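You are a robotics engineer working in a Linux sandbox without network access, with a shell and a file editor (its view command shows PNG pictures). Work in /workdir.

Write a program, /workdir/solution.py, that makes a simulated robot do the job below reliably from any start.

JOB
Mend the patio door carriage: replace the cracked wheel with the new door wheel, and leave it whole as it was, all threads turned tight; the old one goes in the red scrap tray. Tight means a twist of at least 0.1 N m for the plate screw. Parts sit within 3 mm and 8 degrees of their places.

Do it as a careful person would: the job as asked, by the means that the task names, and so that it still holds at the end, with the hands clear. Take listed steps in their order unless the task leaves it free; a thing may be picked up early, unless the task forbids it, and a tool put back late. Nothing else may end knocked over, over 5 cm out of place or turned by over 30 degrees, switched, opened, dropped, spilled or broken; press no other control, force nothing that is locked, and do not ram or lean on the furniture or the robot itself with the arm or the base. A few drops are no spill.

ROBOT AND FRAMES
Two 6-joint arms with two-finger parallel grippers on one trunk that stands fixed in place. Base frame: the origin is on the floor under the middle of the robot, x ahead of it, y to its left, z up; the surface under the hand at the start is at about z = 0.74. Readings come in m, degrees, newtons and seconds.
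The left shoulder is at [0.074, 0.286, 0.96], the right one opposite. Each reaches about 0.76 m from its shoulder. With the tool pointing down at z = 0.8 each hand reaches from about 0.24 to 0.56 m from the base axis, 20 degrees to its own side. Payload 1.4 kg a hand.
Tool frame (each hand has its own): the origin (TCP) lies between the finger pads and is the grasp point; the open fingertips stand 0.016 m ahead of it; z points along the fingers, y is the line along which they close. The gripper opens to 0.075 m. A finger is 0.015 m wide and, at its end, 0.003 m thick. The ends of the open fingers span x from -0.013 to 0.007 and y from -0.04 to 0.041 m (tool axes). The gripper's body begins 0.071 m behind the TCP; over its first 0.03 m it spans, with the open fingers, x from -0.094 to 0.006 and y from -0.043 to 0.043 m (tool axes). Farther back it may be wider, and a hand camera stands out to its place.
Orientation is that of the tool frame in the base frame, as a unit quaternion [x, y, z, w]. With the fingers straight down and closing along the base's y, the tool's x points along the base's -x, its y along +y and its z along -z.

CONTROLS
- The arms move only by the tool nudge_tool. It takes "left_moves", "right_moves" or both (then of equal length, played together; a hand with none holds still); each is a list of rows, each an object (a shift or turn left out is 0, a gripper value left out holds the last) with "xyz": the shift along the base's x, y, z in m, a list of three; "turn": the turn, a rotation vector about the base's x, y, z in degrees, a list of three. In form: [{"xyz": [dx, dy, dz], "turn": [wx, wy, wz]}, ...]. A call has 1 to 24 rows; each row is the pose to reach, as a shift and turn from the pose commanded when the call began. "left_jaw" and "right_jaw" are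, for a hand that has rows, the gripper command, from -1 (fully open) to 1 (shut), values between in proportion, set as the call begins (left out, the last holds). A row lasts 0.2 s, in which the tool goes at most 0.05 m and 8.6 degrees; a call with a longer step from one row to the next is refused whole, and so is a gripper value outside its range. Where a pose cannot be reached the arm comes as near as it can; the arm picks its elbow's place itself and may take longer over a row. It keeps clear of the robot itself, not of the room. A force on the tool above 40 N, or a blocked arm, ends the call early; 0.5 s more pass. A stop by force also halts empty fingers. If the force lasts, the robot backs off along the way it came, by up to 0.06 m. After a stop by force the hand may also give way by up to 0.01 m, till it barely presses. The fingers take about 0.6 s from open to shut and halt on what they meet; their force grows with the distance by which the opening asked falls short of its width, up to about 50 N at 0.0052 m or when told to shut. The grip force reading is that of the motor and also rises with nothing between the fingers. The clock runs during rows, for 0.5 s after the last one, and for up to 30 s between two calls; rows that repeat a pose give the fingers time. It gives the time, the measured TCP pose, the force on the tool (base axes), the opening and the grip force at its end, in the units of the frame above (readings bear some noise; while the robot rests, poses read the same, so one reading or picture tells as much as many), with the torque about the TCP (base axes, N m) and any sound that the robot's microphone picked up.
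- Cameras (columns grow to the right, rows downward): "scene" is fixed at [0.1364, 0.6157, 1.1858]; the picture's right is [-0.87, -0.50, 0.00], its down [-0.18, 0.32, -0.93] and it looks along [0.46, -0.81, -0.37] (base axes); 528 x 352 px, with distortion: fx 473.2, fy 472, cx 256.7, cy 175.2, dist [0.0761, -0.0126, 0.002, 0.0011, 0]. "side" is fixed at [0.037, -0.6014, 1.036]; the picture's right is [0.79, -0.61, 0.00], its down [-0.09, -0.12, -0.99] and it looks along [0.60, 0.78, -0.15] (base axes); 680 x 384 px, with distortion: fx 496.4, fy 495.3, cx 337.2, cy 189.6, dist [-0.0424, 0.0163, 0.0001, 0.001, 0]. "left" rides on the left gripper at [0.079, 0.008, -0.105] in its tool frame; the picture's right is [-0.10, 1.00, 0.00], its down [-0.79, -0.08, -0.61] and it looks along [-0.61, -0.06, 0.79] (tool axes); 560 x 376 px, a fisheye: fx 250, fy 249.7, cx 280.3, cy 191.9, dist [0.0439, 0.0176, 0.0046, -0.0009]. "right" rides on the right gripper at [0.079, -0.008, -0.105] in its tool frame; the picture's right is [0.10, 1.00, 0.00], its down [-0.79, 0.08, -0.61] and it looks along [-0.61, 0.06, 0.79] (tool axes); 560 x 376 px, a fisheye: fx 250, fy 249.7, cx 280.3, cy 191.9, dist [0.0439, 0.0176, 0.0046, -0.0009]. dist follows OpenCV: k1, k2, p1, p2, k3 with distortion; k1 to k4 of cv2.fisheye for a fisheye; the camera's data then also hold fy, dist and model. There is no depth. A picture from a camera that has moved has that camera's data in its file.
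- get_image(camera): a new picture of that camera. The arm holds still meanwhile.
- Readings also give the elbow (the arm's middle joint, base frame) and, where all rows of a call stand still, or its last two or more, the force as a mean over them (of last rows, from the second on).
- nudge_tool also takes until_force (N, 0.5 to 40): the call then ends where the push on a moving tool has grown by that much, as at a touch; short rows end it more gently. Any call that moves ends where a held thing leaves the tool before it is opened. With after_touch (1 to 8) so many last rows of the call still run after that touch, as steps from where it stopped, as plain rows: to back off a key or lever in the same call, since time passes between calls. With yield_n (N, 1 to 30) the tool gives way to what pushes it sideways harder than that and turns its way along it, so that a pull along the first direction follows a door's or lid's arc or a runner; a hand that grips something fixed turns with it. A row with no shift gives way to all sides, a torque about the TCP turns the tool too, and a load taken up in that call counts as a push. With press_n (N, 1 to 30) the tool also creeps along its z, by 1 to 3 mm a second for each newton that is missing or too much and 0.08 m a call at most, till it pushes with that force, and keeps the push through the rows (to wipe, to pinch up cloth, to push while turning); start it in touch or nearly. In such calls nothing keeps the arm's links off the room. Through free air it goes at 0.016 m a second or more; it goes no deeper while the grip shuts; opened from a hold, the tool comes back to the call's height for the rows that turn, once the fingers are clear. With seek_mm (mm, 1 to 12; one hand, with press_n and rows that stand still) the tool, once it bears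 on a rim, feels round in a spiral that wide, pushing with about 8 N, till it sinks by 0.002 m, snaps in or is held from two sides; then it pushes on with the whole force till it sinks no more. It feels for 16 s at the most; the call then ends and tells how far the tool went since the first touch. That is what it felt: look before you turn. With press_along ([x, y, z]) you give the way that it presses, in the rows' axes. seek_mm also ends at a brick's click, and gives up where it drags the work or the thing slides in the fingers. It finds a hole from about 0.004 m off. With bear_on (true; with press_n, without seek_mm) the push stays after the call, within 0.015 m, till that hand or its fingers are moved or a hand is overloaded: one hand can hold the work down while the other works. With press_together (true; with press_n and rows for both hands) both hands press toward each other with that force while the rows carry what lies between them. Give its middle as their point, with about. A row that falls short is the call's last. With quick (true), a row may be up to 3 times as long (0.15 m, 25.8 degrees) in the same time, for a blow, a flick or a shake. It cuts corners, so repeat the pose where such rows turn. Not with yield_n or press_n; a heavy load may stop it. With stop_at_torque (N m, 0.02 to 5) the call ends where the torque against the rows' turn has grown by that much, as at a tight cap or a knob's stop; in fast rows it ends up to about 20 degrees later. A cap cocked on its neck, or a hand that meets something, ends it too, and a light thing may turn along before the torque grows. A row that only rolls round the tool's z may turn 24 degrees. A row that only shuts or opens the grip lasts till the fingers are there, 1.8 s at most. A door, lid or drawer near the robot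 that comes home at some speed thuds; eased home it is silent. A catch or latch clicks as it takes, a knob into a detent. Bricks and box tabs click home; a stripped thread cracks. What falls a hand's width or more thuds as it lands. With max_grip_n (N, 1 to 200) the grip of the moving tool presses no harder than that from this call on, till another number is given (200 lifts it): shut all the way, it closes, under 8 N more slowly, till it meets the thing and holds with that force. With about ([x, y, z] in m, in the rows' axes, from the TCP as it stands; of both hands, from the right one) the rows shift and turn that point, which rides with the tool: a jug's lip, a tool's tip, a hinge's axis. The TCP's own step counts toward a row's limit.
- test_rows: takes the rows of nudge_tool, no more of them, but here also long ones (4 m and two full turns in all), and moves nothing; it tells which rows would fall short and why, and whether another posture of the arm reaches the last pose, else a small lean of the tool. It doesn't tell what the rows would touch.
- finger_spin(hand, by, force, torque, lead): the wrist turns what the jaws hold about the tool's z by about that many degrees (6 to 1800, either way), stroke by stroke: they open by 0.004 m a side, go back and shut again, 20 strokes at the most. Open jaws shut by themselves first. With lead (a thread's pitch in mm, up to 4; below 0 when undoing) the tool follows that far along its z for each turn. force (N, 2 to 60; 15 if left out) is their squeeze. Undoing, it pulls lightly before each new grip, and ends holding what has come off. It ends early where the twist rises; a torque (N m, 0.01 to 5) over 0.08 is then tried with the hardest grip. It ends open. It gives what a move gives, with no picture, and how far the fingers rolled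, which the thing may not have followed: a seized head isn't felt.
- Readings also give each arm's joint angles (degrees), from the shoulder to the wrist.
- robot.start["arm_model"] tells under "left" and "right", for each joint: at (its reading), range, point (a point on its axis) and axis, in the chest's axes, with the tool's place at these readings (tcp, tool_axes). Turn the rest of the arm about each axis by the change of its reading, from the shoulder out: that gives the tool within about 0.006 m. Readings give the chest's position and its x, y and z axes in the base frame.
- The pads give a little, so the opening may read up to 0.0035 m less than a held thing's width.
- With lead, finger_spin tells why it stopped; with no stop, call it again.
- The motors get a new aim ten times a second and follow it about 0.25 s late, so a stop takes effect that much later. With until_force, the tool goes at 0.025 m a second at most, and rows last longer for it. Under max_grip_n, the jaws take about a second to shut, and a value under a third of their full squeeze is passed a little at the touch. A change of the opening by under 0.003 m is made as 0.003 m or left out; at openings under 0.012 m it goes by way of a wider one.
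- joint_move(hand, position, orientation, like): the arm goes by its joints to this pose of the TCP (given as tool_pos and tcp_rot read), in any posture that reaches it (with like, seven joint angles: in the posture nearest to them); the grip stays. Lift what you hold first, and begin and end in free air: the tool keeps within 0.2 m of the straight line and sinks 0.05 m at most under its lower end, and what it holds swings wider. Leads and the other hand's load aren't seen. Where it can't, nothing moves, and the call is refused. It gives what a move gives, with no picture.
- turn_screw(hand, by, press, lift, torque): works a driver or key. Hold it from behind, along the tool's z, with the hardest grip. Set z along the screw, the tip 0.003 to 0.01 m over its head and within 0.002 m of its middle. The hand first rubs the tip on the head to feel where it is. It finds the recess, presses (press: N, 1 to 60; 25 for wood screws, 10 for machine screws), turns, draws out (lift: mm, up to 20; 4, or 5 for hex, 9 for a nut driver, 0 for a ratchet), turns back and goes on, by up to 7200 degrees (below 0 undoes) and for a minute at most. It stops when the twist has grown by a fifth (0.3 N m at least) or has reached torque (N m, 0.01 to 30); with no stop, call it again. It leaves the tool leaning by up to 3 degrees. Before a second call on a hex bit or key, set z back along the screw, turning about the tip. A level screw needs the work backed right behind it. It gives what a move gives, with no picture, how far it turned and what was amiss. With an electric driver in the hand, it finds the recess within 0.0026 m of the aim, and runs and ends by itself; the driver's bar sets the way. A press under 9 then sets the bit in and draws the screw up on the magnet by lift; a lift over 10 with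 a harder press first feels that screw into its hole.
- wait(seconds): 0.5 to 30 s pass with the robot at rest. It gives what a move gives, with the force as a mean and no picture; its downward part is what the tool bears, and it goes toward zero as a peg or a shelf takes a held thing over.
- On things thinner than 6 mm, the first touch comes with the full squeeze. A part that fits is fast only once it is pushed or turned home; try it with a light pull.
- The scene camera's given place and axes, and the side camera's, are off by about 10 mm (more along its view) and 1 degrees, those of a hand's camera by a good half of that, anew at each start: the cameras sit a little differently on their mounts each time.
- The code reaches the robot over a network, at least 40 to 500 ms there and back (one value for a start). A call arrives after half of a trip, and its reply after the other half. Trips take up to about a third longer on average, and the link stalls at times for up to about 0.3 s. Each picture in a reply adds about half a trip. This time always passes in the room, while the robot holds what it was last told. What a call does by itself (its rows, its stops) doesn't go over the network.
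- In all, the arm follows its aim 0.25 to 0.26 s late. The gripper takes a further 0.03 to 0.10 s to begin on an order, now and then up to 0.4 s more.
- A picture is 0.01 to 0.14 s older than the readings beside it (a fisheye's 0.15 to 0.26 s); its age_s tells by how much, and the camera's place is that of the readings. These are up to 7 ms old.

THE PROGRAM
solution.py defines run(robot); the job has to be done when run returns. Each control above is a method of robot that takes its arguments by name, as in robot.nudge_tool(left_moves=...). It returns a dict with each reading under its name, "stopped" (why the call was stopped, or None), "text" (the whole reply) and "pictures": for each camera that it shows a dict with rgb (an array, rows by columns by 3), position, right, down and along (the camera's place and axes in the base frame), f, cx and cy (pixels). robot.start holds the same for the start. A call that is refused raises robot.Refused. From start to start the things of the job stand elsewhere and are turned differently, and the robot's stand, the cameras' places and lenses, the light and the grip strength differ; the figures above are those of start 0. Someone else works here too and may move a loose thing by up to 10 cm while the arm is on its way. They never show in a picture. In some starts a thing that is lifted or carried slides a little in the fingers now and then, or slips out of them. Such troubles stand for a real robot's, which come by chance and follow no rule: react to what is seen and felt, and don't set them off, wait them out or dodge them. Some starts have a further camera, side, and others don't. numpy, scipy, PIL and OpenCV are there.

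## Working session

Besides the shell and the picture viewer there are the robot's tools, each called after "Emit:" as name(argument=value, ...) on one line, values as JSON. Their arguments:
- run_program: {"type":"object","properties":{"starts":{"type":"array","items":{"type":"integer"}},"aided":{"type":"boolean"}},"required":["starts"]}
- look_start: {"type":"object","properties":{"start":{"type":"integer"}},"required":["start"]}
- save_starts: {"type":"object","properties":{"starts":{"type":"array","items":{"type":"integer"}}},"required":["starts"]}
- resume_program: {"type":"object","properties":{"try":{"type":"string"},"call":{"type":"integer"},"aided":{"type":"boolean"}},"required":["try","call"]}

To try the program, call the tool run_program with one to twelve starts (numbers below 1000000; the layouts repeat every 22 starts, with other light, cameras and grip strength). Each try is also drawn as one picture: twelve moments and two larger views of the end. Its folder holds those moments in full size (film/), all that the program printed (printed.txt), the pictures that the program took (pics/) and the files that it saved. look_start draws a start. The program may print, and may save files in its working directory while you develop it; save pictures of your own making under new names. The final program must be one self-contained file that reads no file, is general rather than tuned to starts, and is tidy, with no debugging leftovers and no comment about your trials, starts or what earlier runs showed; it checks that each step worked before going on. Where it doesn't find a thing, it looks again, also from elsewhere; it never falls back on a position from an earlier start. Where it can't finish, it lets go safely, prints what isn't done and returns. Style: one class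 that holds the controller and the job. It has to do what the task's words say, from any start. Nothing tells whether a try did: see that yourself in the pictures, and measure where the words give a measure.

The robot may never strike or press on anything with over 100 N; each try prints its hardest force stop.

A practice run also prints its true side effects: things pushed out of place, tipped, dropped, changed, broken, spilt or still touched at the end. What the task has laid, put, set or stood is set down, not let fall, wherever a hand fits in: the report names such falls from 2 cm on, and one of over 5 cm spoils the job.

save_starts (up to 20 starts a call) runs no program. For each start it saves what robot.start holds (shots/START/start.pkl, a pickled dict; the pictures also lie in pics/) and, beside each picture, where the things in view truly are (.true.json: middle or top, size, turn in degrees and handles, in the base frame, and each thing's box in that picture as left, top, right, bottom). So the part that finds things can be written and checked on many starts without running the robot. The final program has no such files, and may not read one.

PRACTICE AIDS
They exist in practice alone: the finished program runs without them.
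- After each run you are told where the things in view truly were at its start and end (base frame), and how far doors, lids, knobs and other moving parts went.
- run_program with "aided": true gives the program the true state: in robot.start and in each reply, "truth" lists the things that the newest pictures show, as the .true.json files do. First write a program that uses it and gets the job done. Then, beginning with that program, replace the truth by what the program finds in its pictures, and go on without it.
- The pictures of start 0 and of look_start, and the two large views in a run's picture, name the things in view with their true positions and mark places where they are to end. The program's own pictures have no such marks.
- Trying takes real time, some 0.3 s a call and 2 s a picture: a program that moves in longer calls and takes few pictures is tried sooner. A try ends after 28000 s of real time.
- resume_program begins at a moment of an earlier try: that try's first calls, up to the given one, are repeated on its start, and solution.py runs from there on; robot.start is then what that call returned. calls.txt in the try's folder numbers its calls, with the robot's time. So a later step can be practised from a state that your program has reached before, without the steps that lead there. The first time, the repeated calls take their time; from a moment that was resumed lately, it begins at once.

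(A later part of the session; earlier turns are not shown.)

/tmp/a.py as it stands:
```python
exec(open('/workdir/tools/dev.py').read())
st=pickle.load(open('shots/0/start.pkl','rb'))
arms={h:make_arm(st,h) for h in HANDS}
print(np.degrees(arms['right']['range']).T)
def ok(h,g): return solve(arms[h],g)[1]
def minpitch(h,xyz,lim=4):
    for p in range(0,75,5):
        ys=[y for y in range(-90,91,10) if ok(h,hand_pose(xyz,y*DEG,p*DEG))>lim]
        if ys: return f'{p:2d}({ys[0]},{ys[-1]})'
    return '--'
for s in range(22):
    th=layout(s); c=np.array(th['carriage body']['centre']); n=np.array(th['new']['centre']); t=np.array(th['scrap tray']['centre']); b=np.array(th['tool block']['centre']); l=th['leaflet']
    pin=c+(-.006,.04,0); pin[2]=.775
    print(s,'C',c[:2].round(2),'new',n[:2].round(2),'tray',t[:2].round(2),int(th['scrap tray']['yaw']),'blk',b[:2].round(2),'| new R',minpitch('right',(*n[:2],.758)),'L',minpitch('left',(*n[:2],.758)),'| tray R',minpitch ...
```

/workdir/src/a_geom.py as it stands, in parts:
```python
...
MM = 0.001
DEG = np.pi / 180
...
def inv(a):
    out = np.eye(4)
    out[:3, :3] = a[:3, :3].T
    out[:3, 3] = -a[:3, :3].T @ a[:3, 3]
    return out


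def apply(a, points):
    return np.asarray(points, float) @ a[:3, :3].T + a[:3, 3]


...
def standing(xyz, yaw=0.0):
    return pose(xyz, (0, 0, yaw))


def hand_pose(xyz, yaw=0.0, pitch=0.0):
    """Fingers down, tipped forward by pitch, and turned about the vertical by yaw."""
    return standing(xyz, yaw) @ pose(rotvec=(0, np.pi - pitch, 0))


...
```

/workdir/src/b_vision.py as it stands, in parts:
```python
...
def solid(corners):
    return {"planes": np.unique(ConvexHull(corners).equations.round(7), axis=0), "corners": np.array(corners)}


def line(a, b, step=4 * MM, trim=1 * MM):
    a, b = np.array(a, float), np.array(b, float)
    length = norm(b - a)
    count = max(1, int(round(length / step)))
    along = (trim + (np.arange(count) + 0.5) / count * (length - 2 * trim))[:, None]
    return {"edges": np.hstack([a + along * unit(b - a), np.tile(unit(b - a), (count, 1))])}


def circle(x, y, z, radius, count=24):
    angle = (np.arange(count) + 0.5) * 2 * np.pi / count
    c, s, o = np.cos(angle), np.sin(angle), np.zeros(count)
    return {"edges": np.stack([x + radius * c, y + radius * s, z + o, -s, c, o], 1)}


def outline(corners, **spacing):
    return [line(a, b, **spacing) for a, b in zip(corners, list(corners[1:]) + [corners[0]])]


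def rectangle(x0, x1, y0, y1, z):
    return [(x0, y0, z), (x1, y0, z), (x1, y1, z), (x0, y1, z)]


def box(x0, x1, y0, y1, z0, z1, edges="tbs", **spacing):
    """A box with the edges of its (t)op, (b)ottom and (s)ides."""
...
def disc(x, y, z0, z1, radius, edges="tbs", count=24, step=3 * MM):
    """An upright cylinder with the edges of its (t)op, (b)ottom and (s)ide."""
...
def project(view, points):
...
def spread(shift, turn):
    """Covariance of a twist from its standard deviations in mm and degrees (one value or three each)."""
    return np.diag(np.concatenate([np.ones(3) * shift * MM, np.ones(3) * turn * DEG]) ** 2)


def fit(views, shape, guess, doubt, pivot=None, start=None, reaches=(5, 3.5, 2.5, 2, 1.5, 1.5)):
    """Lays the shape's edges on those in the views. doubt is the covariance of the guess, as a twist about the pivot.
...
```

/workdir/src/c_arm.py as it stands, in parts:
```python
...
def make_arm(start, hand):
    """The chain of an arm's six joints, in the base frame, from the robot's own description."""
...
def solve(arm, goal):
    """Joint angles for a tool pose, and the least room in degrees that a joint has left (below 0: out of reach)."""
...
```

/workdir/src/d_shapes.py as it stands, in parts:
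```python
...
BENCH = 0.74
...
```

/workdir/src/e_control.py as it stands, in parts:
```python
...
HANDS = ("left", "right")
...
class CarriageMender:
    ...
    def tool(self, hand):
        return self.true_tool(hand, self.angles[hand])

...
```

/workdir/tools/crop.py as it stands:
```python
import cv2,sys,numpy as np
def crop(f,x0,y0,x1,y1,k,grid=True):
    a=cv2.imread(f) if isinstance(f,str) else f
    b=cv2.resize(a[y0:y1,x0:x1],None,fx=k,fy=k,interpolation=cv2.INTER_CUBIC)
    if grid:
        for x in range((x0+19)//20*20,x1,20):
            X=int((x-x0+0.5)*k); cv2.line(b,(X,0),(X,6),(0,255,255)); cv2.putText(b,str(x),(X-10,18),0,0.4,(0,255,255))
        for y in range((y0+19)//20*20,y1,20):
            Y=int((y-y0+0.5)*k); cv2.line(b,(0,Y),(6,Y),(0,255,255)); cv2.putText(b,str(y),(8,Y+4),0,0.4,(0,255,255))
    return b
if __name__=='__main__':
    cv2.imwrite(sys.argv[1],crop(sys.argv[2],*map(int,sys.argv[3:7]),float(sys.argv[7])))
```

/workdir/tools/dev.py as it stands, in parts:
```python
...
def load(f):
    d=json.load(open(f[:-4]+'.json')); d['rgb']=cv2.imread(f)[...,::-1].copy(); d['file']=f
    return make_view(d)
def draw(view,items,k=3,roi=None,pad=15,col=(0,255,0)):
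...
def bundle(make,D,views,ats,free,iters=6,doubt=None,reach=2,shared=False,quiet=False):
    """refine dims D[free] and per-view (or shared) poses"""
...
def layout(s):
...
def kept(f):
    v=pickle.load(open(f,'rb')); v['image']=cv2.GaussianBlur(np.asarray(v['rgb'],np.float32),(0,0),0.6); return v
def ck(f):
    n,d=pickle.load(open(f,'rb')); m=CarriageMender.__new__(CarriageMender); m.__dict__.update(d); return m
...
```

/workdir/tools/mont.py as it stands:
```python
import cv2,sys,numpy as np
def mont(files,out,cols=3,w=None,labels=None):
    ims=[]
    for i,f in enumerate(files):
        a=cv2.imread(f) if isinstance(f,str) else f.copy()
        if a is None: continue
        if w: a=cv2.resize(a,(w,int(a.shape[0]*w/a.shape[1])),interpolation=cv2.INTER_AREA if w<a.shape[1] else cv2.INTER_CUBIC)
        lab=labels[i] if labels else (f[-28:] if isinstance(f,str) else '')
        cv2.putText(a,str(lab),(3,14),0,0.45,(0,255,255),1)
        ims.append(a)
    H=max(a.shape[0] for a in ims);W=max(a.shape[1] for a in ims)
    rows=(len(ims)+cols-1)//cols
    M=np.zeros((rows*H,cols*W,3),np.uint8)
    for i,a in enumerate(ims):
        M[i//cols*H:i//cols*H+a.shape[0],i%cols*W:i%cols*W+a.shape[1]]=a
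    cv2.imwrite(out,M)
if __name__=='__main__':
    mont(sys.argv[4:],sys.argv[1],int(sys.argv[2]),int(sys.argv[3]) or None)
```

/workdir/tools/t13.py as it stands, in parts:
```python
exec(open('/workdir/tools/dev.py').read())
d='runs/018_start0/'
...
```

View /workdir/view/a.png

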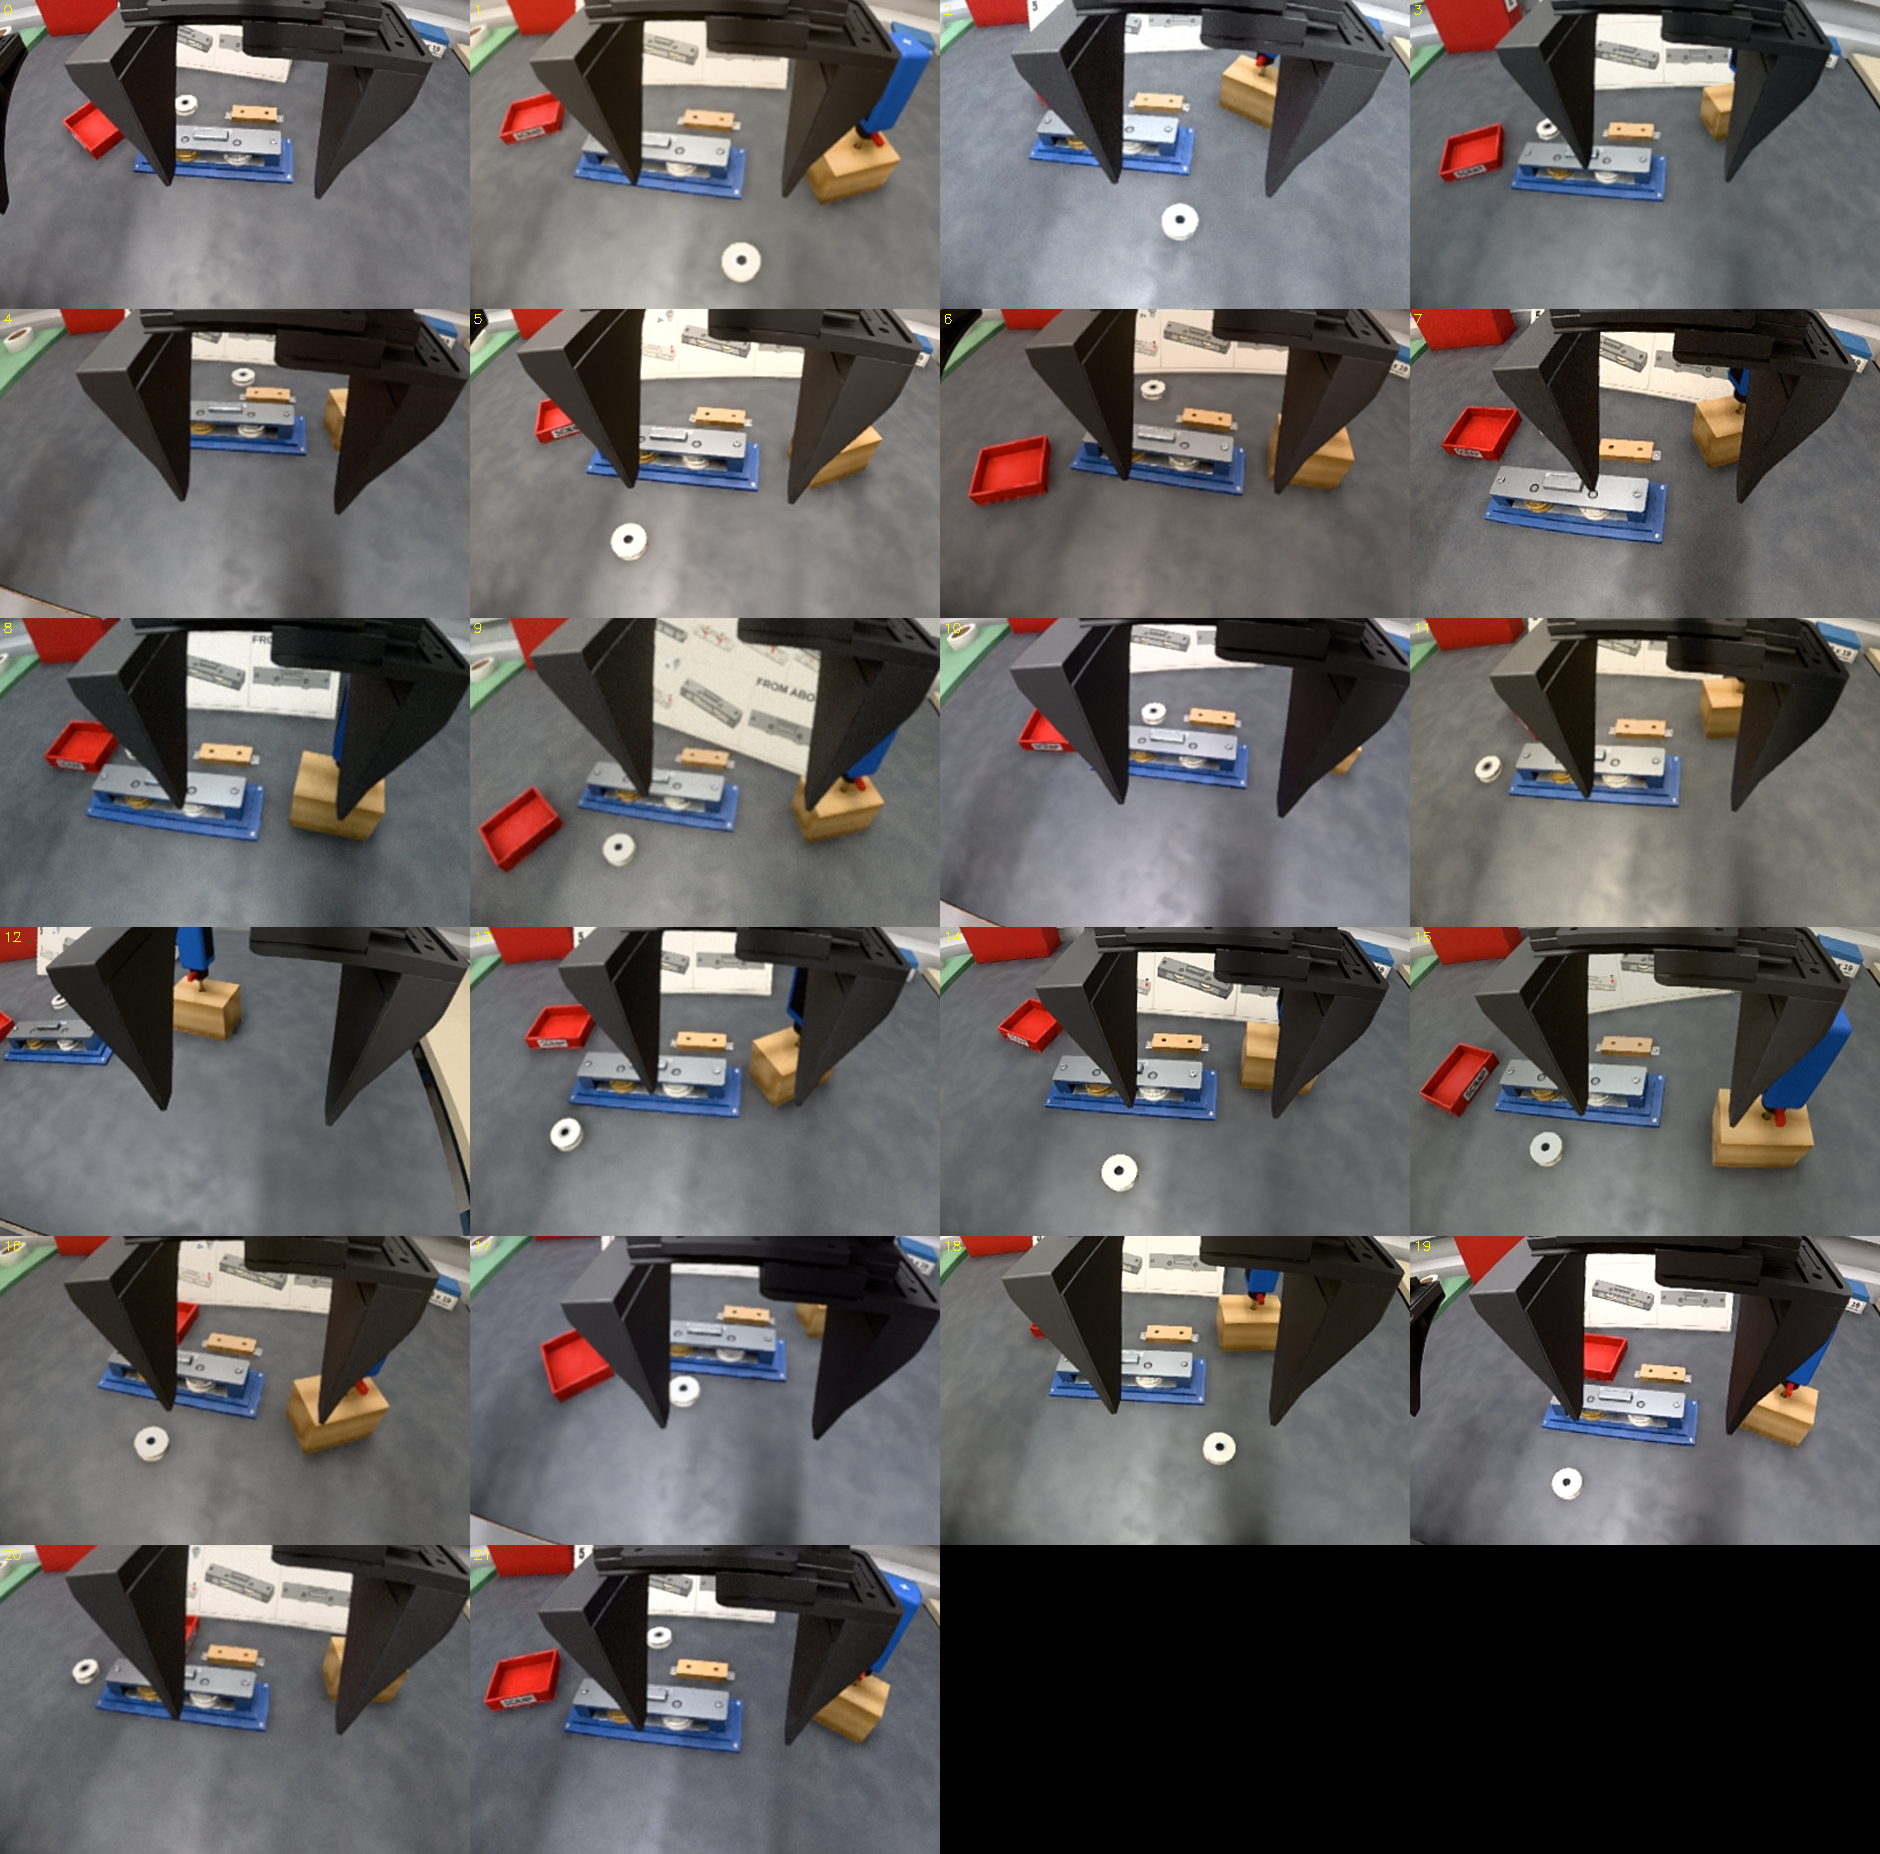

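```bash
cd /workdir; sed -i "s/; l=th\['leaflet'\]//" /tmp/a.py; python3 /tmp/a.py
```

```text
[[-148.  -88.    2.  -88.    2. -118.]
 [ 173.  118.  175.   88.  178.  118.]]
0 C [ 0.49 -0.1 ] new [ 0.6  -0.03] tray [0.54 0.13] -124 blk [ 0.6  -0.34] | new R 30(0,50) L 35(-40,-20) | tray R 40(20,60) L  0(-90,90) | pin R  0(-80,90) L 20(-90,10)
1 C [ 0.49 -0.1 ] new [ 0.36 -0.24] tray [0.56 0.18] -67 blk [ 0.5  -0.37] | new R  0(-90,90) L 30(-70,-50) | tray R 55(20,60) L  0(-90,90) | pin R  0(-80,90) L 20(-90,10)
2 C [0.49 0.  ] new [ 0.37 -0.12] tray [0.61 0.11] 146 blk [ 0.6  -0.23] | new R  0(-90,90) L  0(40,60) | tray R 50(30,50) L 25(-50,10) | pin R  0(-70,-70) L  0(-90,80)
3 C [ 0.49 -0.1 ] new [0.58 0.  ] tray [0.51 0.14] -68 blk [ 0.63 -0.35] | new R 30(0,60) L 30(-60,0) | tray R 35(30,60) L  0(-90,90) | pin R  0(-80,90) L 20(-90,10)
4 C [ 0.54 -0.2 ] new [ 0.69 -0.21] tray [0.66 0.03] -108 blk [ 0.56 -0.42] | new R 40(-20,40) L -- | tray R 50(20,40) L 45(-50,0) | pin R  0(-90,90) L 45(-60,-20)
5 C [ 0.49 -0.05] new [ 0.35 -0.03] tray [0.57 0.17] -63 blk [ 0.51 -0.28] | new R  0(-70,90) L  0(-90,70) | tray R 50(40,50) L  0(70,90) | pin R  0(-80,-40) L  0(50,80)
6 C [ 0.49 -0.05] new [ 0.65 -0.  ] tray [0.42 0.17] 114 blk [ 0.52 -0.27] | new R 45(10,50) L 45(-50,-10) | tray R 25(40,70) L  0(-90,90) | pin R  0(-80,-40) L  0(50,80)
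7 C [ 0.44 -0.2 ] new [ 0.58 -0.12] tray [0.55 0.01] -93 blk [ 0.57 -0.42] | new R 15(-10,50) L 45(-50,-30) | tray R 25(0,70) L 20(-50,-10) | pin R  0(-90,90) L 25(-50,-50)
8 C [ 0.49 -0.1 ] new [ 0.58 -0.01] tray [0.58 0.1 ] -92 blk [ 0.5  -0.32] | new R 30(0,60) L 30(-50,-10) | tray R 45(10,60) L 20(-70,30) | pin R  0(-80,90) L 20(-90,10)
9 C [ 0.49 -0.1 ] new [ 0.39 -0.08] tray [0.38 0.11] 150 blk [ 0.49 -0.38] | new R  0(-80,90) L  0(-90,60) | tray R  0(-60,-30) L  0(-90,80) | pin R  0(-80,90) L 20(-90,10)
10 C [ 0.54 -0.2 ] new [ 0.63 -0.15] tray [0.57 0.03] -86 blk [ 0.59 -0.45] | new R 25(0,30) L 65(-40,-40) | tray R 30(20,50) L 25(-60,10) | pin R  0(-90,90) L 45(-60,-20)
11 C [ 0.49 -0.1 ] new [0.49 0.08] tray [0.63 0.03] -132 blk [ 0.62 -0.32] | new R 20(30,50) L  0(-90,90) | tray R 45(10,50) L 35(-30,-20) | pin R  0(-80,90) L 20(-90,10)
12 C [ 0.49 -0.1 ] new [ 0.63 -0.02] tray [0.53 0.14] -115 blk [ 0.56 -0.38] | new R 40(0,50) L 40(-40,-20) | tray R 40(20,60) L  0(-90,90) | pin R  0(-80,90) L 20(-90,10)
13 C [ 0.49 -0.1 ] new [0.39 0.01] tray [0.61 0.11] -87 blk [ 0.53 -0.3 ] | new R  0(-70,90) L  0(-90,70) | tray R 50(30,50) L 25(-50,20) | pin R  0(-80,90) L 20(-90,10)
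14 C [ 0.49 -0.1 ] new [ 0.36 -0.11] tray [0.62 0.12] -109 blk [ 0.54 -0.32] | new R  0(-80,90) L  0(10,60) | tray R 55(30,40) L 25(-40,0) | pin R  0(-80,90) L 20(-90,10)
15 C [ 0.49 -0.05] new [ 0.4  -0.04] tray [0.49 0.18] -13 blk [ 0.43 -0.3 ] | new R  0(-80,90) L  0(-90,70) | tray R 40(30,70) L  0(-90,90) | pin R  0(-80,-40) L  0(50,80)
16 C [0.49 0.  ] new [ 0.37 -0.  ] tray [0.62 0.09] -93 blk [ 0.46 -0.23] | new R  0(-70,90) L  0(-90,70) | tray R 50(20,50) L 30(-50,10) | pin R  0(-70,-70) L  0(-90,80)
17 C [ 0.54 -0.2 ] new [ 0.46 -0.18] tray [0.49 0.01] 39 blk [ 0.65 -0.41] | new R  0(-90,90) L 35(-70,-30) | tray R  0(-80,-60) L  0(50,80) | pin R  0(-90,90) L 45(-60,-20)
18 C [ 0.49 -0.15] new [ 0.37 -0.3 ] tray [ 0.62 -0.  ] -93 blk [ 0.6  -0.35] | new R  0(-90,90) L 50(-80,-40) | tray R 40(0,60) L 40(-50,0) | pin R  0(-90,90) L 25(-60,-30)
19 C [ 0.44 -0.2 ] new [ 0.31 -0.15] tray [ 0.56 -0.12] 84 blk [ 0.46 -0.45] | new R  0(-90,90) L  0(10,50) | tray R  0(-90,-80) L 40(-50,-30) | pin R  0(-90,90) L 25(-50,-50)
20 C [0.49 0.  ] new [0.51 0.18] tray [0.61 0.07] 0 blk [ 0.56 -0.27] | new R 45(30,70) L  0(-90,90) | tray R 45(10,60) L 25(-20,-20) | pin R  0(-70,-70) L  0(-90,80)
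21 C [ 0.49 -0.1 ] new [ 0.66 -0.07] tray [0.53 0.14] -71 blk [ 0.53 -0.38] | new R 40(0,50) L 55(-40,-30) | tray R 40(20,60) L  0(-90,90) | pin R  0(-80,90) L 20(-90,10)
```

```bash
cd /workdir; ls runs/01[2-7]_start0/pics/*side.png; cat > /tmp/a.py <<'EOF'
exec(open('/workdir/tools/dev.py').read())
ims=[]
for f,roi in (('shots/0/pics/000_scene.png',(270,0,500,180)),('shots/0/pics/000_side.png',(150,0,500,280))):
    import glob
    g=glob.glob(f.replace('000_','*'))[0]
    a=cv2.imread(g); a=(255*(a/255.)**.55).astype(np.uint8)
    ims.append(crop(a,*roi,900/(roi[2]-roi[0])))
for g in sorted(glob.glob('runs/01[3-7]_start0/pics/*side.png'))[-4::3]:
    a=cv2.imread(g); a=(255*(a/255.)**.55).astype(np.uint8); ims.append(crop(a,200,0,620,330,900/420))
mont(ims,'view/a.png',2)
EOF
python3 /tmp/a.py
```

```text
runs/012_start0/pics/000_side.png
runs/013_start0/pics/064_side.png
runs/015_start0/pics/147_side.png
runs/016_start0/pics/149_side.png
runs/016_start0/pics/161_side.png
runs/017_start0/pics/221_side.png
```

View /workdir/view/a.png

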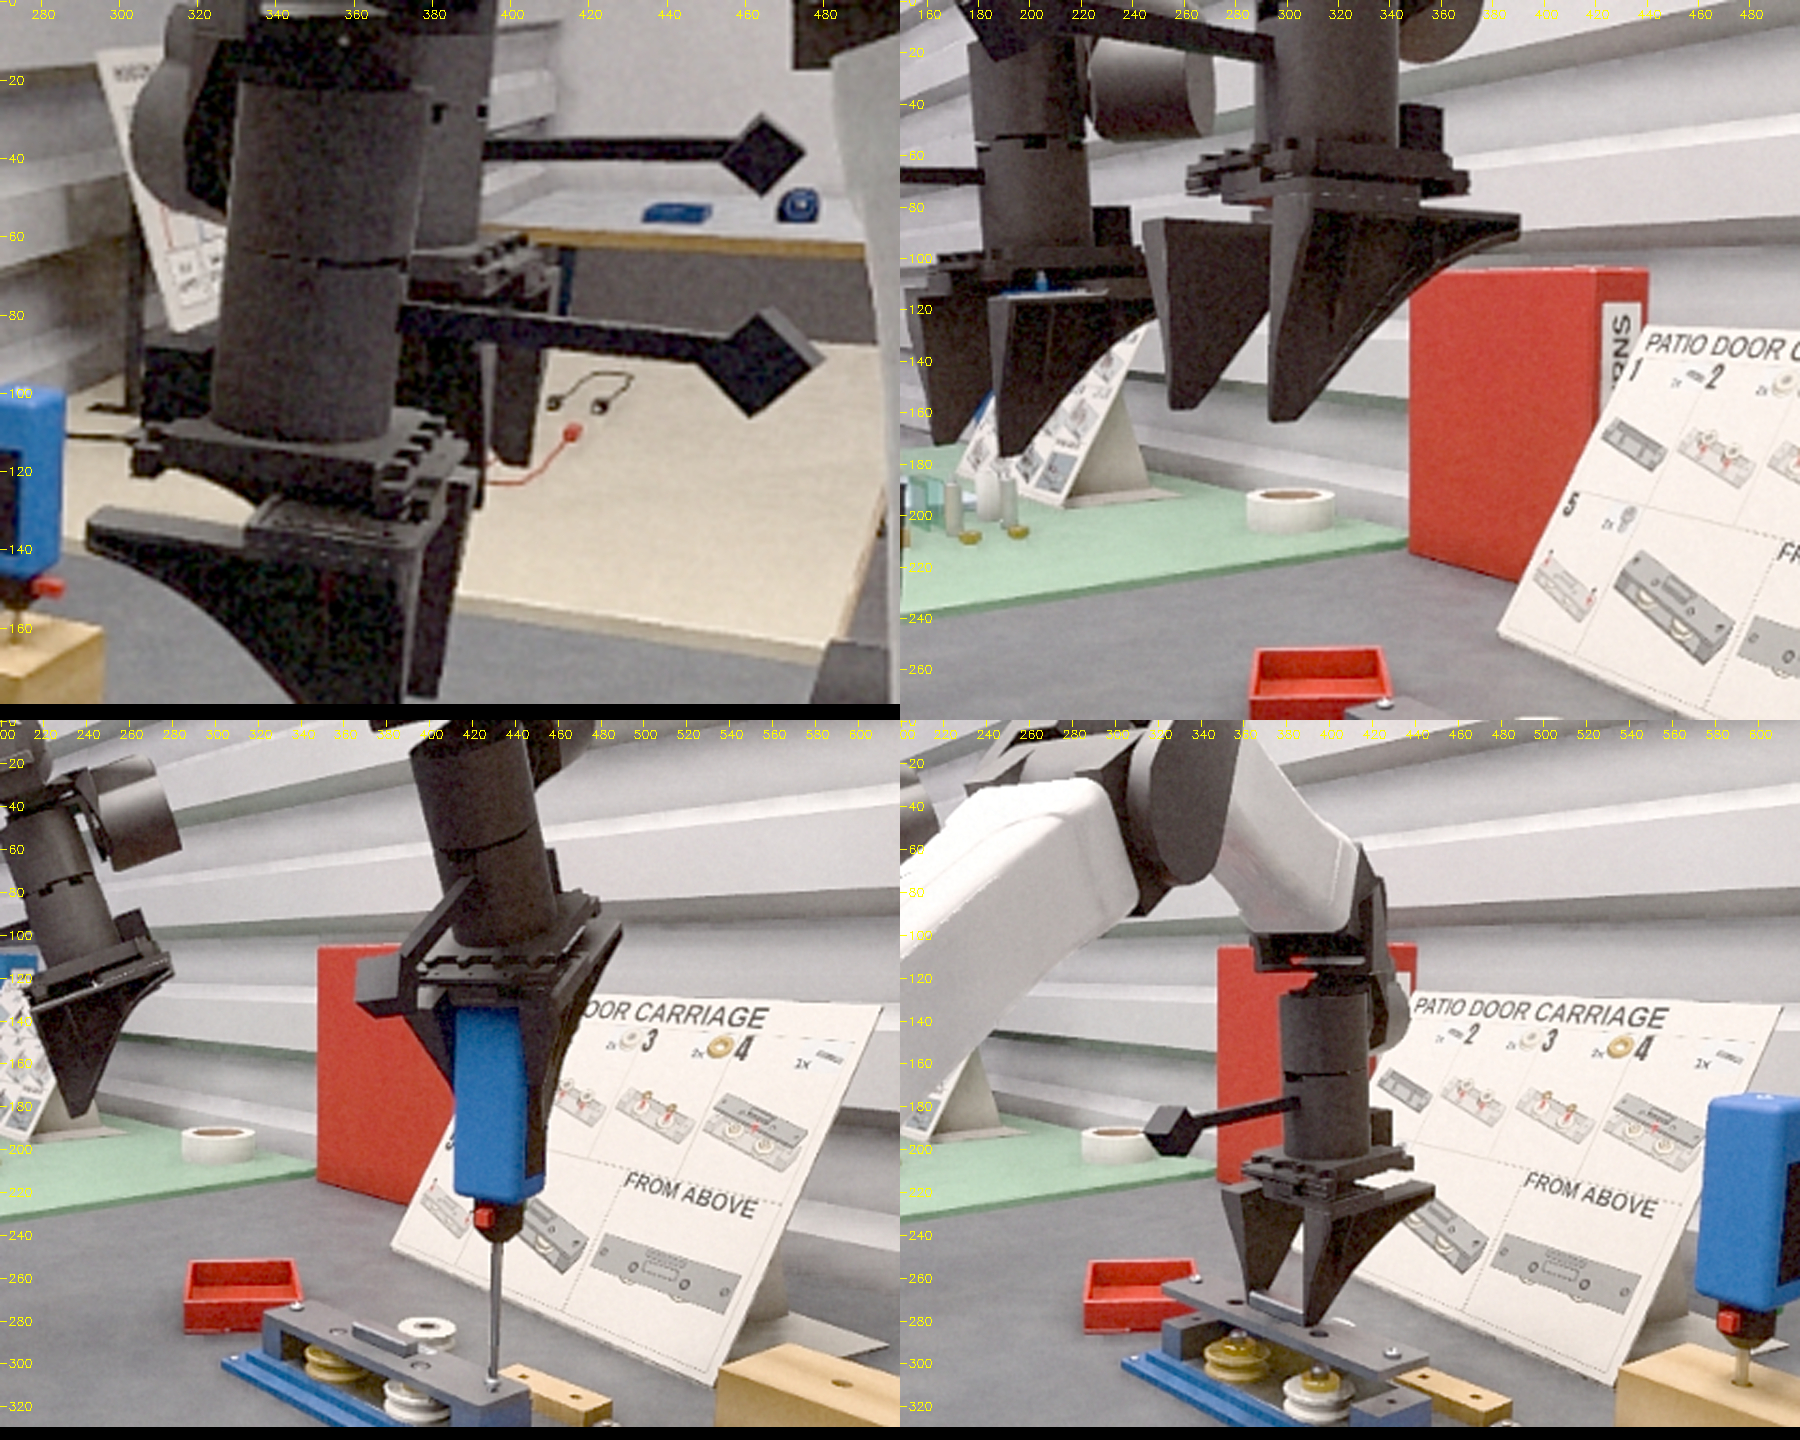

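```bash
cd /workdir; cat > /tmp/a.py <<'EOF'
exec(open('/workdir/tools/dev.py').read())
m=ck('runs/018_start0/ck_open.pkl'); C=m.things['carriage']['at']
V={n:kept(f'runs/018_start0/v_{n}.pkl') for n in ['o0','o2','o3','o4','o6','plate_down','held']}
for v in V.values(): v['screens']=v['screens'][:2]
ims=[]
# leaflet
L=standing((.822,-.029,BENCH),-11*DEG)
def lf(D):
    c=[(D['x0'],-D['w'],D['z0']),(D['x0'],D['w'],D['z0']),(D['x1'],D['w'],.265),(D['x1'],-D['w'],.265)]
    return outline(c,step=.008)
vs=[V[n] for n in('o2','o3','o4','o6')]
D=dict(x0=-.0965,x1=.06,w=.21,z0=.002)
best=max((sum(fit([v],lf({**D,'x1':x}),L,spread(2,.5))['count'] for v in vs),x) for x in np.arange(0,.11,.01)); print(best); D['x1']=best[1]
D,ats=bundle(lf,D,vs,[L]*4,['x0','x1','w'],reach=3,doubt=spread(1,.3))
ims+=[draw(v,[(lf(D),a)],600) for v,a in list(zip(vs,ats))[1::2]]
W=standing((.6,-.029,BENCH))
def wh(D): return disc(0,0,D['z0'],D['z1'],D['R'],'tb',32)+[circle(0,0,D['z1'],D['hub'],16),circle(0,0,D['z1'],D['bore'],12)]
vs=[V[n] for n in('o6','o2','plate_down')]
D=dict(z0=.001,z1=.015,R=.022,hub=.0105,bore=.006)
ats=[fit([v],wh(D),W,spread((3,3,.3),.1))['at'] for v in vs]
D,ats=bundle(wh,D,vs,ats,list(D),reach=2,doubt=spread((3,3,.02),.02))
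ims+=[draw(v,[(wh(D),a)],600) for v,a in list(zip(vs,ats))[:2]]
T=standing((.536,.13,BENCH),(-124+90)*DEG)
def ty(D): return box(-D['a'],D['a'],-D['b'],D['b'],0,D['h'],'tbs')[1:]+[solid(rectangle(*r,0)+rectangle(*r,D['h'])) for r in ((-D['a'],-D['a']+D['t'],-D['b'],D['b']),(D['a']-D['t'],D['a'],-D['b'],D['b']),(-D['a'],D['a'],-D['b'],-D['b']+D['t']),(-D['a'],D['a'],D['b']-D['t'],D['b']))]+box(-D['a'],D['a'],-D['b'],D['b'],0,.004,'')+outline(rectangle(-D['a']+D['t'],D['a']-D['t'],-D['b']+D['t'],D['b']-D['t'],D['h']))
vs=[V[n] for n in('o6','o0','o4')]
D=dict(a=.048,b=.06,h=.028,t=.004)
D,ats=bundle(ty,D,vs,[T]*3,list(D),reach=3,doubt=spread((3,3,.3),(.1,.1,2)))
ims+=[draw(v,[(ty(D),a)],600) for v,a in list(zip(vs,ats))[:2]]
mont(ims,'view/a.png',3)
for s in range(22):
    th=layout(s); print(s,th['tool block']['yaw']+90,th['electric cross screwdriver']['yaw']+90,[t['now'] for k,t in th.items() if k.startswith('way')],th['carriage body']['yaw'],th.get('leaflet',{}).get('centre'),th.get('leaflet',{}).get('yaw'),end=' | ')
EOF
python3 /tmp/a.py
```

```text
(248.47751334116995, np.float64(0.05))
rms 0.4 x0=-96.75(0.85) x1=53.56(2.31) w=210.00(5.00)
rms 0.324 z0=1.96(1.44) z1=14.77(1.28) R=22.16(0.26) hub=10.63(0.28) bore=5.85(0.29)
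rms 0.35 a=48.17(0.11) b=59.98(0.25) h=26.57(0.16) t=3.92(0.12)
0 -4.0 -4.0 [0.005] -90.0 None None | 1 22.0 22.0 [0.005] -90.0 None None | 2 -27.0 -27.0 [0.005] -90.0 None None | 3 22.0 22.0 [0.005] -90.0 None None | 4 14.0 14.0 [0.005] -90.0 None None | 5 27.0 27.0 [0.005] -90.0 None None | 6 1.0 1.0 [0.005] -90.0 None None | 7 24.0 24.0 [0.005] -90.0 [0.775, -0.241, 0.873] -100.0 | 8 -8.0 -8.0 [0.005] -90.0 None None | 9 20.0 20.0 [0.005] -90.0 [0.726, -0.198, 0.873] -110.0 | 10 -12.0 -12.0 [0.005] -90.0 None None | 11 10.0 10.0 [0.005] -90.0 None None | 12 -15.0 -15.0 [0.005] -90.0 None None | 13 32.0 32.0 [0.005] -90.0 None None | 14 -4.0 -4.0 [0.005] -90.0 [0.755, -0.211, 0.873] -93.0 | 15 1.0 1.0 [0.005] -90.0 None None | 16 27.0 27.0 [0.005] -90.0 None None | 17 18.0 18.0 [0.005] -90.0 None None | 18 7.0 7.0 [0.005] -90.0 None None | 19 -19.0 -19.0 [0.005] -90.0 None None | 20 9.0 9.0 [0.005] -90.0 None None | 21 -28.0 -28.0 [0.005] -90.0 None None | 
```

View /workdir/view/a.png

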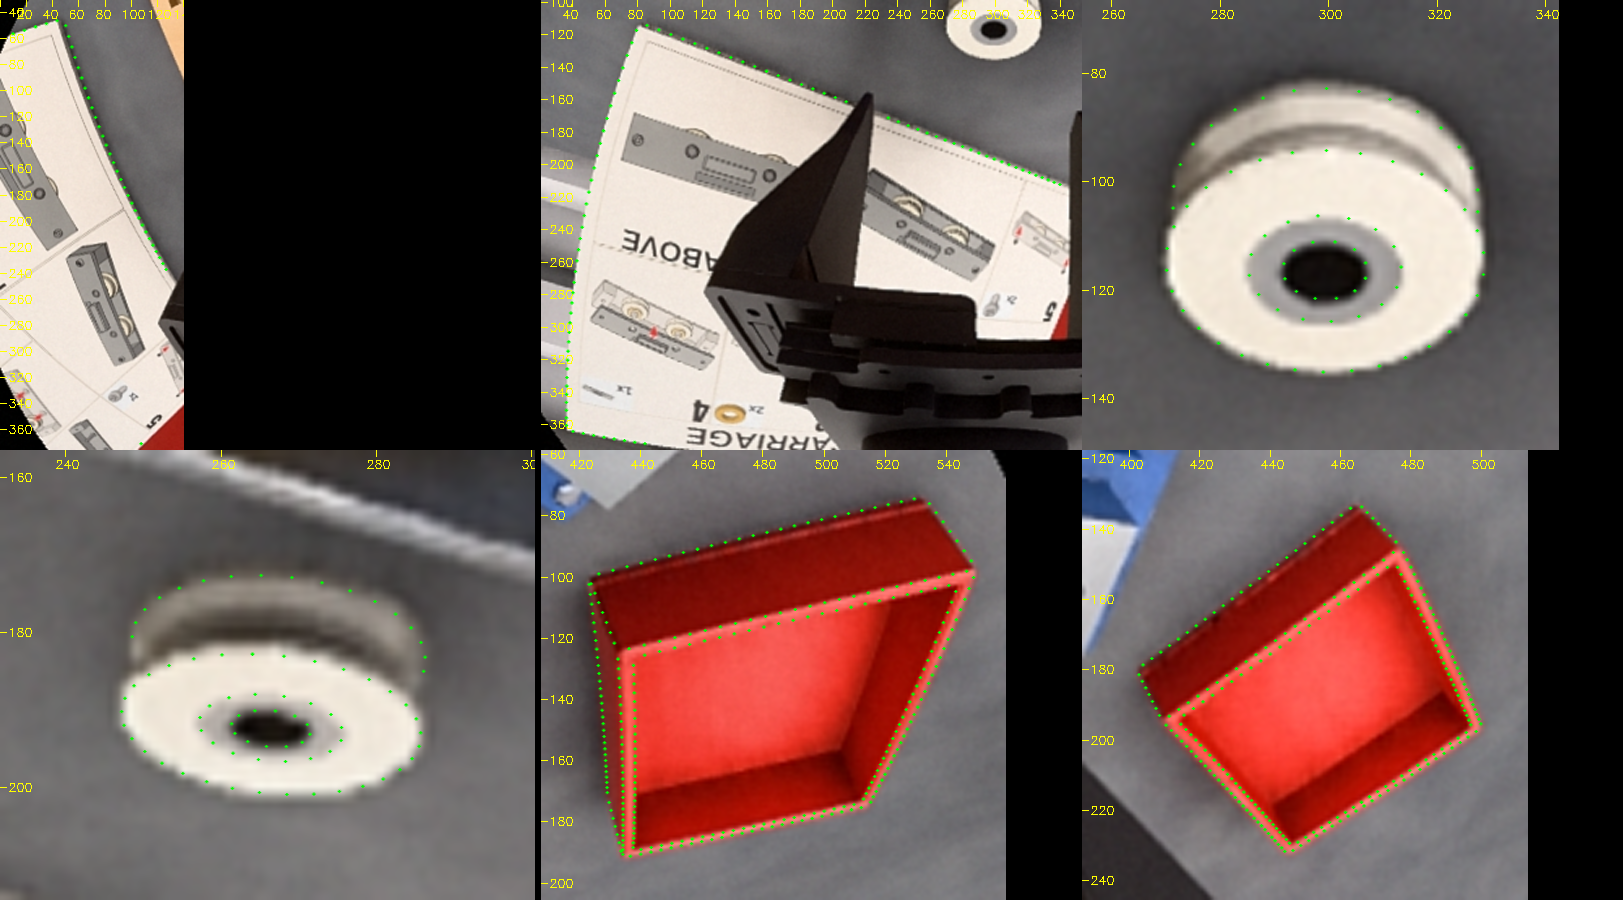

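```bash
cd /workdir; cat > /tmp/a.py <<'EOF'
exec(open('/workdir/tools/dev.py').read())
st=pickle.load(open('shots/0/start.pkl','rb'))
arms={h:make_arm(st,h) for h in HANDS}
def ok(h,g): return solve(arms[h],g)[1]
for s in (0,2,3,4,10,11,16,17,18,20):
    th=layout(s); c=np.array(th['carriage body']['centre']); b=np.array(th['tool block']['centre']); yaw=(th['tool block']['yaw']+90)*DEG
    out=[]
    for g,sx in ((.172,0),(.158,-.006),(.15,-.01)):
        pb=next((p for p in range(0,70,2) if min(ok('right',standing((*b[:2],BENCH+z),yaw)@hand_pose((sx,0,g),0,p*DEG)) for z in (.006,.078))>0),None)
        ps=next((p for p in range(0,70,2) if max(ok('right',standing((c[0],c[1]+.094,BENCH+.07),y*DEG)@hand_pose((sx,0,g),0,p*DEG)) for y in (0,20,40))>2),None)
        out.append((pb,ps))
    print(s,b[:2],int(yaw/DEG),out)
ims=[]
for n in ('l1','l2','l3','f3'):
    v=kept(f'runs/013_start0/v_{n}.pkl'); ims.append((255*(v['rgb'][...,::-1]/255.)**.6).astype(np.uint8))
a=cv2.imread('runs/013_start0/pics/064_side.png'); ims.append((255*(a[:300,100:560]/255.)**.6).astype(np.uint8))
v=kept(f'runs/013_start0/v_own.pkl'); ims.append((255*(v['rgb'][...,::-1]/255.)**.6).astype(np.uint8))
mont(ims,'view/a.png',3,620)
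EOF
python3 /tmp/a.py; sed -n 1,30p runs/013_start0/log.txt | cut -c1-220
```

```text
0 [ 0.601 -0.344] -4 [(30, 24), (26, 22), (26, 20)]
2 [ 0.601 -0.226] -27 [(34, 38), (32, 34), (30, 34)]
3 [ 0.631 -0.348] 22 [(40, 24), (36, 22), (34, 20)]
4 [ 0.557 -0.419] 14 [(24, 24), (22, 20), (20, 20)]
10 [ 0.591 -0.454] -12 [(32, 24), (30, 20), (28, 20)]
11 [ 0.62  -0.316] 10 [(34, 24), (32, 22), (30, 20)]
16 [ 0.46  -0.231] 27 [(6, 38), (2, 34), (0, 34)]
17 [ 0.649 -0.413] 18 [(46, 24), (42, 20), (42, 20)]
18 [ 0.598 -0.351] 7 [(30, 18), (26, 16), (26, 14)]
20 [ 0.559 -0.268] 9 [(20, 38), (18, 34), (16, 34)]
      stale
      stale
      stale
held driver 0.68 78 [0.8 0.3 0.  0.  0.2 0.1]
room 11.15594484655307 18.48358599583096
   play left 24 [-2.   4.  -2.4  0.2  0.6 -0.1] [-1.6, 2.0, 0.2] 0.075  
   play left 10 [ 0.5 -0.2 -1.4  0.   0.  -0.1] [-0.6, 0.3, 0.0] 0.075  
sight left ['driver'] 0.63 106 [-0.3 -0.4  0.9  0.2 -0.4  0.3] 2.3
      T electric cross screwdriver [0.421, 0.0, 0.987] -45.0 1 None None None
      T way bar (green end pushed in: it [0.418, -0.003, 0.936] None None 0.005 None [-0.7, -0.71, -0.02]
      T electric cross screwdriver shaft [0.423, 0.001, 0.883] None None 0.0 [0.423, 0.001, 0.834] [-0.01, -0.01, 1.0]
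   play left 9 [ 0.8 -0.   0.5 -0.1  0.2  0.2] [-0.6, -0.4, 0.5] 0.075  
      stale
      stale
      stale
sight left ['driver'] 0.62 107 [-1.  -0.5  0.4  0.3 -0.4  0.2] 7.9
   play left 6 [-1.3  2.1  0.2  0.2  0.4 -0.1] [-1.6, 1.9, 0.2] 0.075  
      T electric cross screwdriver [0.424, -0.004, 0.986] -45.0 1 None None None
      T way bar (green end pushed in: it [0.422, -0.007, 0.936] None None 0.005 None [-0.71, -0.7, -0.02]
      T electric cross screwdriver shaft [0.426, -0.004, 0.883] None None 0.0 [0.427, -0.003, 0.833] [-0.02, 0.0, 1.0]
=== checkpoint pinch call 51 clock 83.2
   play left 7 [-1.4  0.9 -0.3  0.1  0.3 -0.1] [-0.2, 1.3, 0.7] 0.0622  {'max_grip_n': 2, 'left_jaw': 1.0}
force 2 0.0622 1.5 [ 4.1 -3.3 -1.1 -0.2 -0.4 -0.5]
      stale
      stale
      stale
      T electric cross screwdriver [0.425, -0.004, 0.987] -45.0 1 None None None
      T way bar (green end pushed in: it [0.423, -0.007, 0.936] None None 0.0048 None [-0.71, -0.71, -0.02]
      T electric cross screwdriver shaft [0.428, -0.003, 0.883] None None 0.0 [0.429, -0.003, 0.834] [-0.02, -0.01, 1.0]
ight_joint angles: [39.3, 25.3, 0.0, 70.2, 52.1, 87.2, -6.0]
```

View /workdir/view/a.png

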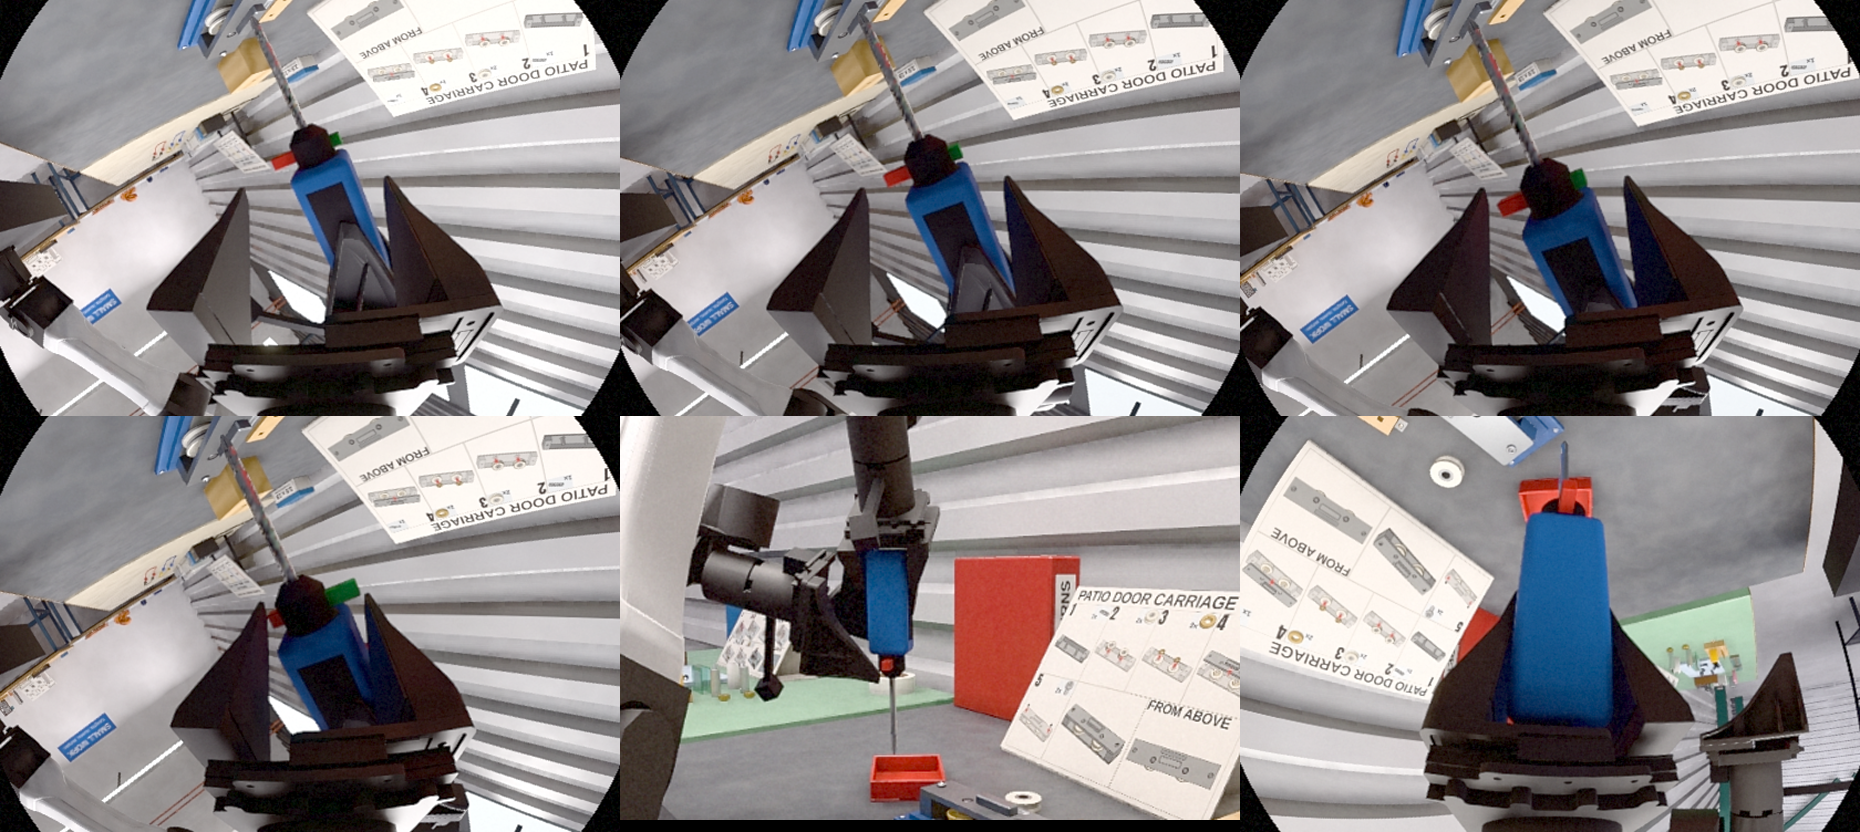

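```bash
cd /workdir; cat > /tmp/a.py <<'EOF'
exec(open('/workdir/tools/dev.py').read())
st=pickle.load(open('shots/0/start.pkl','rb'))
arm=make_arm(st,'right')
print(apply(inv(arm['tool']),arm['points'])); print(arm['axes']@arm['tool'][:3,:3])
def gs(width):
    sections = np.array([(-4, 3.4, 16), (-14, 4.6, 8), (-34, 9.5, -16), (-66, 22, -46), (-94, 26, -60), (-94, 26, -68)]) * MM
    out = []
    for side in (-1, 1):
        for pair in zip(sections, sections[1:]):
            out.append(solid([(x, side * (width / 2 + y), z) for far, thick, z in pair for x in (far, 0.006) for y in (0, thick)]))
    return out+box(-0.078,0.012,-0.05,0.05,-0.09,-0.068,'')+disc(-.044,0,-.2,-.09,.03,'')+box(.073,.103,-.02,.02,-.131,-.101,'')
def wire(sh):
    out=[]
    for p in sh:
        c=p['corners']; out+=[line(c[i],c[j],.008,0)['edges'][:,:3] for i in range(len(c)) for j in range(i)] if len(c)<=8 else [c]
    return np.vstack(out)
ims=[]
for f,T in (('shots/0/pics/*side.png',None),('shots/0/pics/*scene.png',None)):
    v=load(glob.glob(f)[0]); b=crop((255*(v['rgb'][...,::-1]/255.)**.55).astype(np.uint8),200,0,500,200,3)
    h='right' if 'side' in f else 'left'
    T=make_arm(st,h)['tool']
    for p in gs(.075):
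        u=(project(v,apply(T,p['corners']))-(200,0))*3
        cv2.polylines(b,[cv2.convexHull(u.astype(np.int32))],True,(0,255,0),1)
    ims.append(b)
m=ck('runs/013_start0/ck_pinch.pkl')
v=load('runs/013_start0/pics/064_side.png'); b=crop((255*(v['rgb'][...,::-1]/255.)**.55).astype(np.uint8),150,20,450,260,3)
for h,w in (('left',.075),('right',.042)):
    for p in gs(w):
        u=(project(v,apply(m.tool(h),p['corners']))-(150,20))*3
        cv2.polylines(b,[cv2.convexHull(u.astype(np.int32))],True,(0,255,0) if h=='left' else (0,255,255),1)
ims.append(b)
mont(ims,'view/a.png',2)
EOF
python3 /tmp/a.py
```

```text
[[ 0.2305 -0.1355  0.0821]
 [ 0.2126 -0.1263  0.0413]
 [ 0.1822 -0.11   -0.2205]
 [-0.0438  0.0003 -0.2403]
 [-0.0795  0.0173 -0.1662]
 [-0.044   0.     -0.131 ]]
[[-0.0009  0.0065 -1.    ]
 [ 0.4384  0.8988  0.0054]
 [ 0.4384  0.8988  0.0054]
 [ 0.4384  0.8988  0.0054]
 [ 0.8988 -0.4384  0.    ]
 [-0.     -0.      1.    ]]
```

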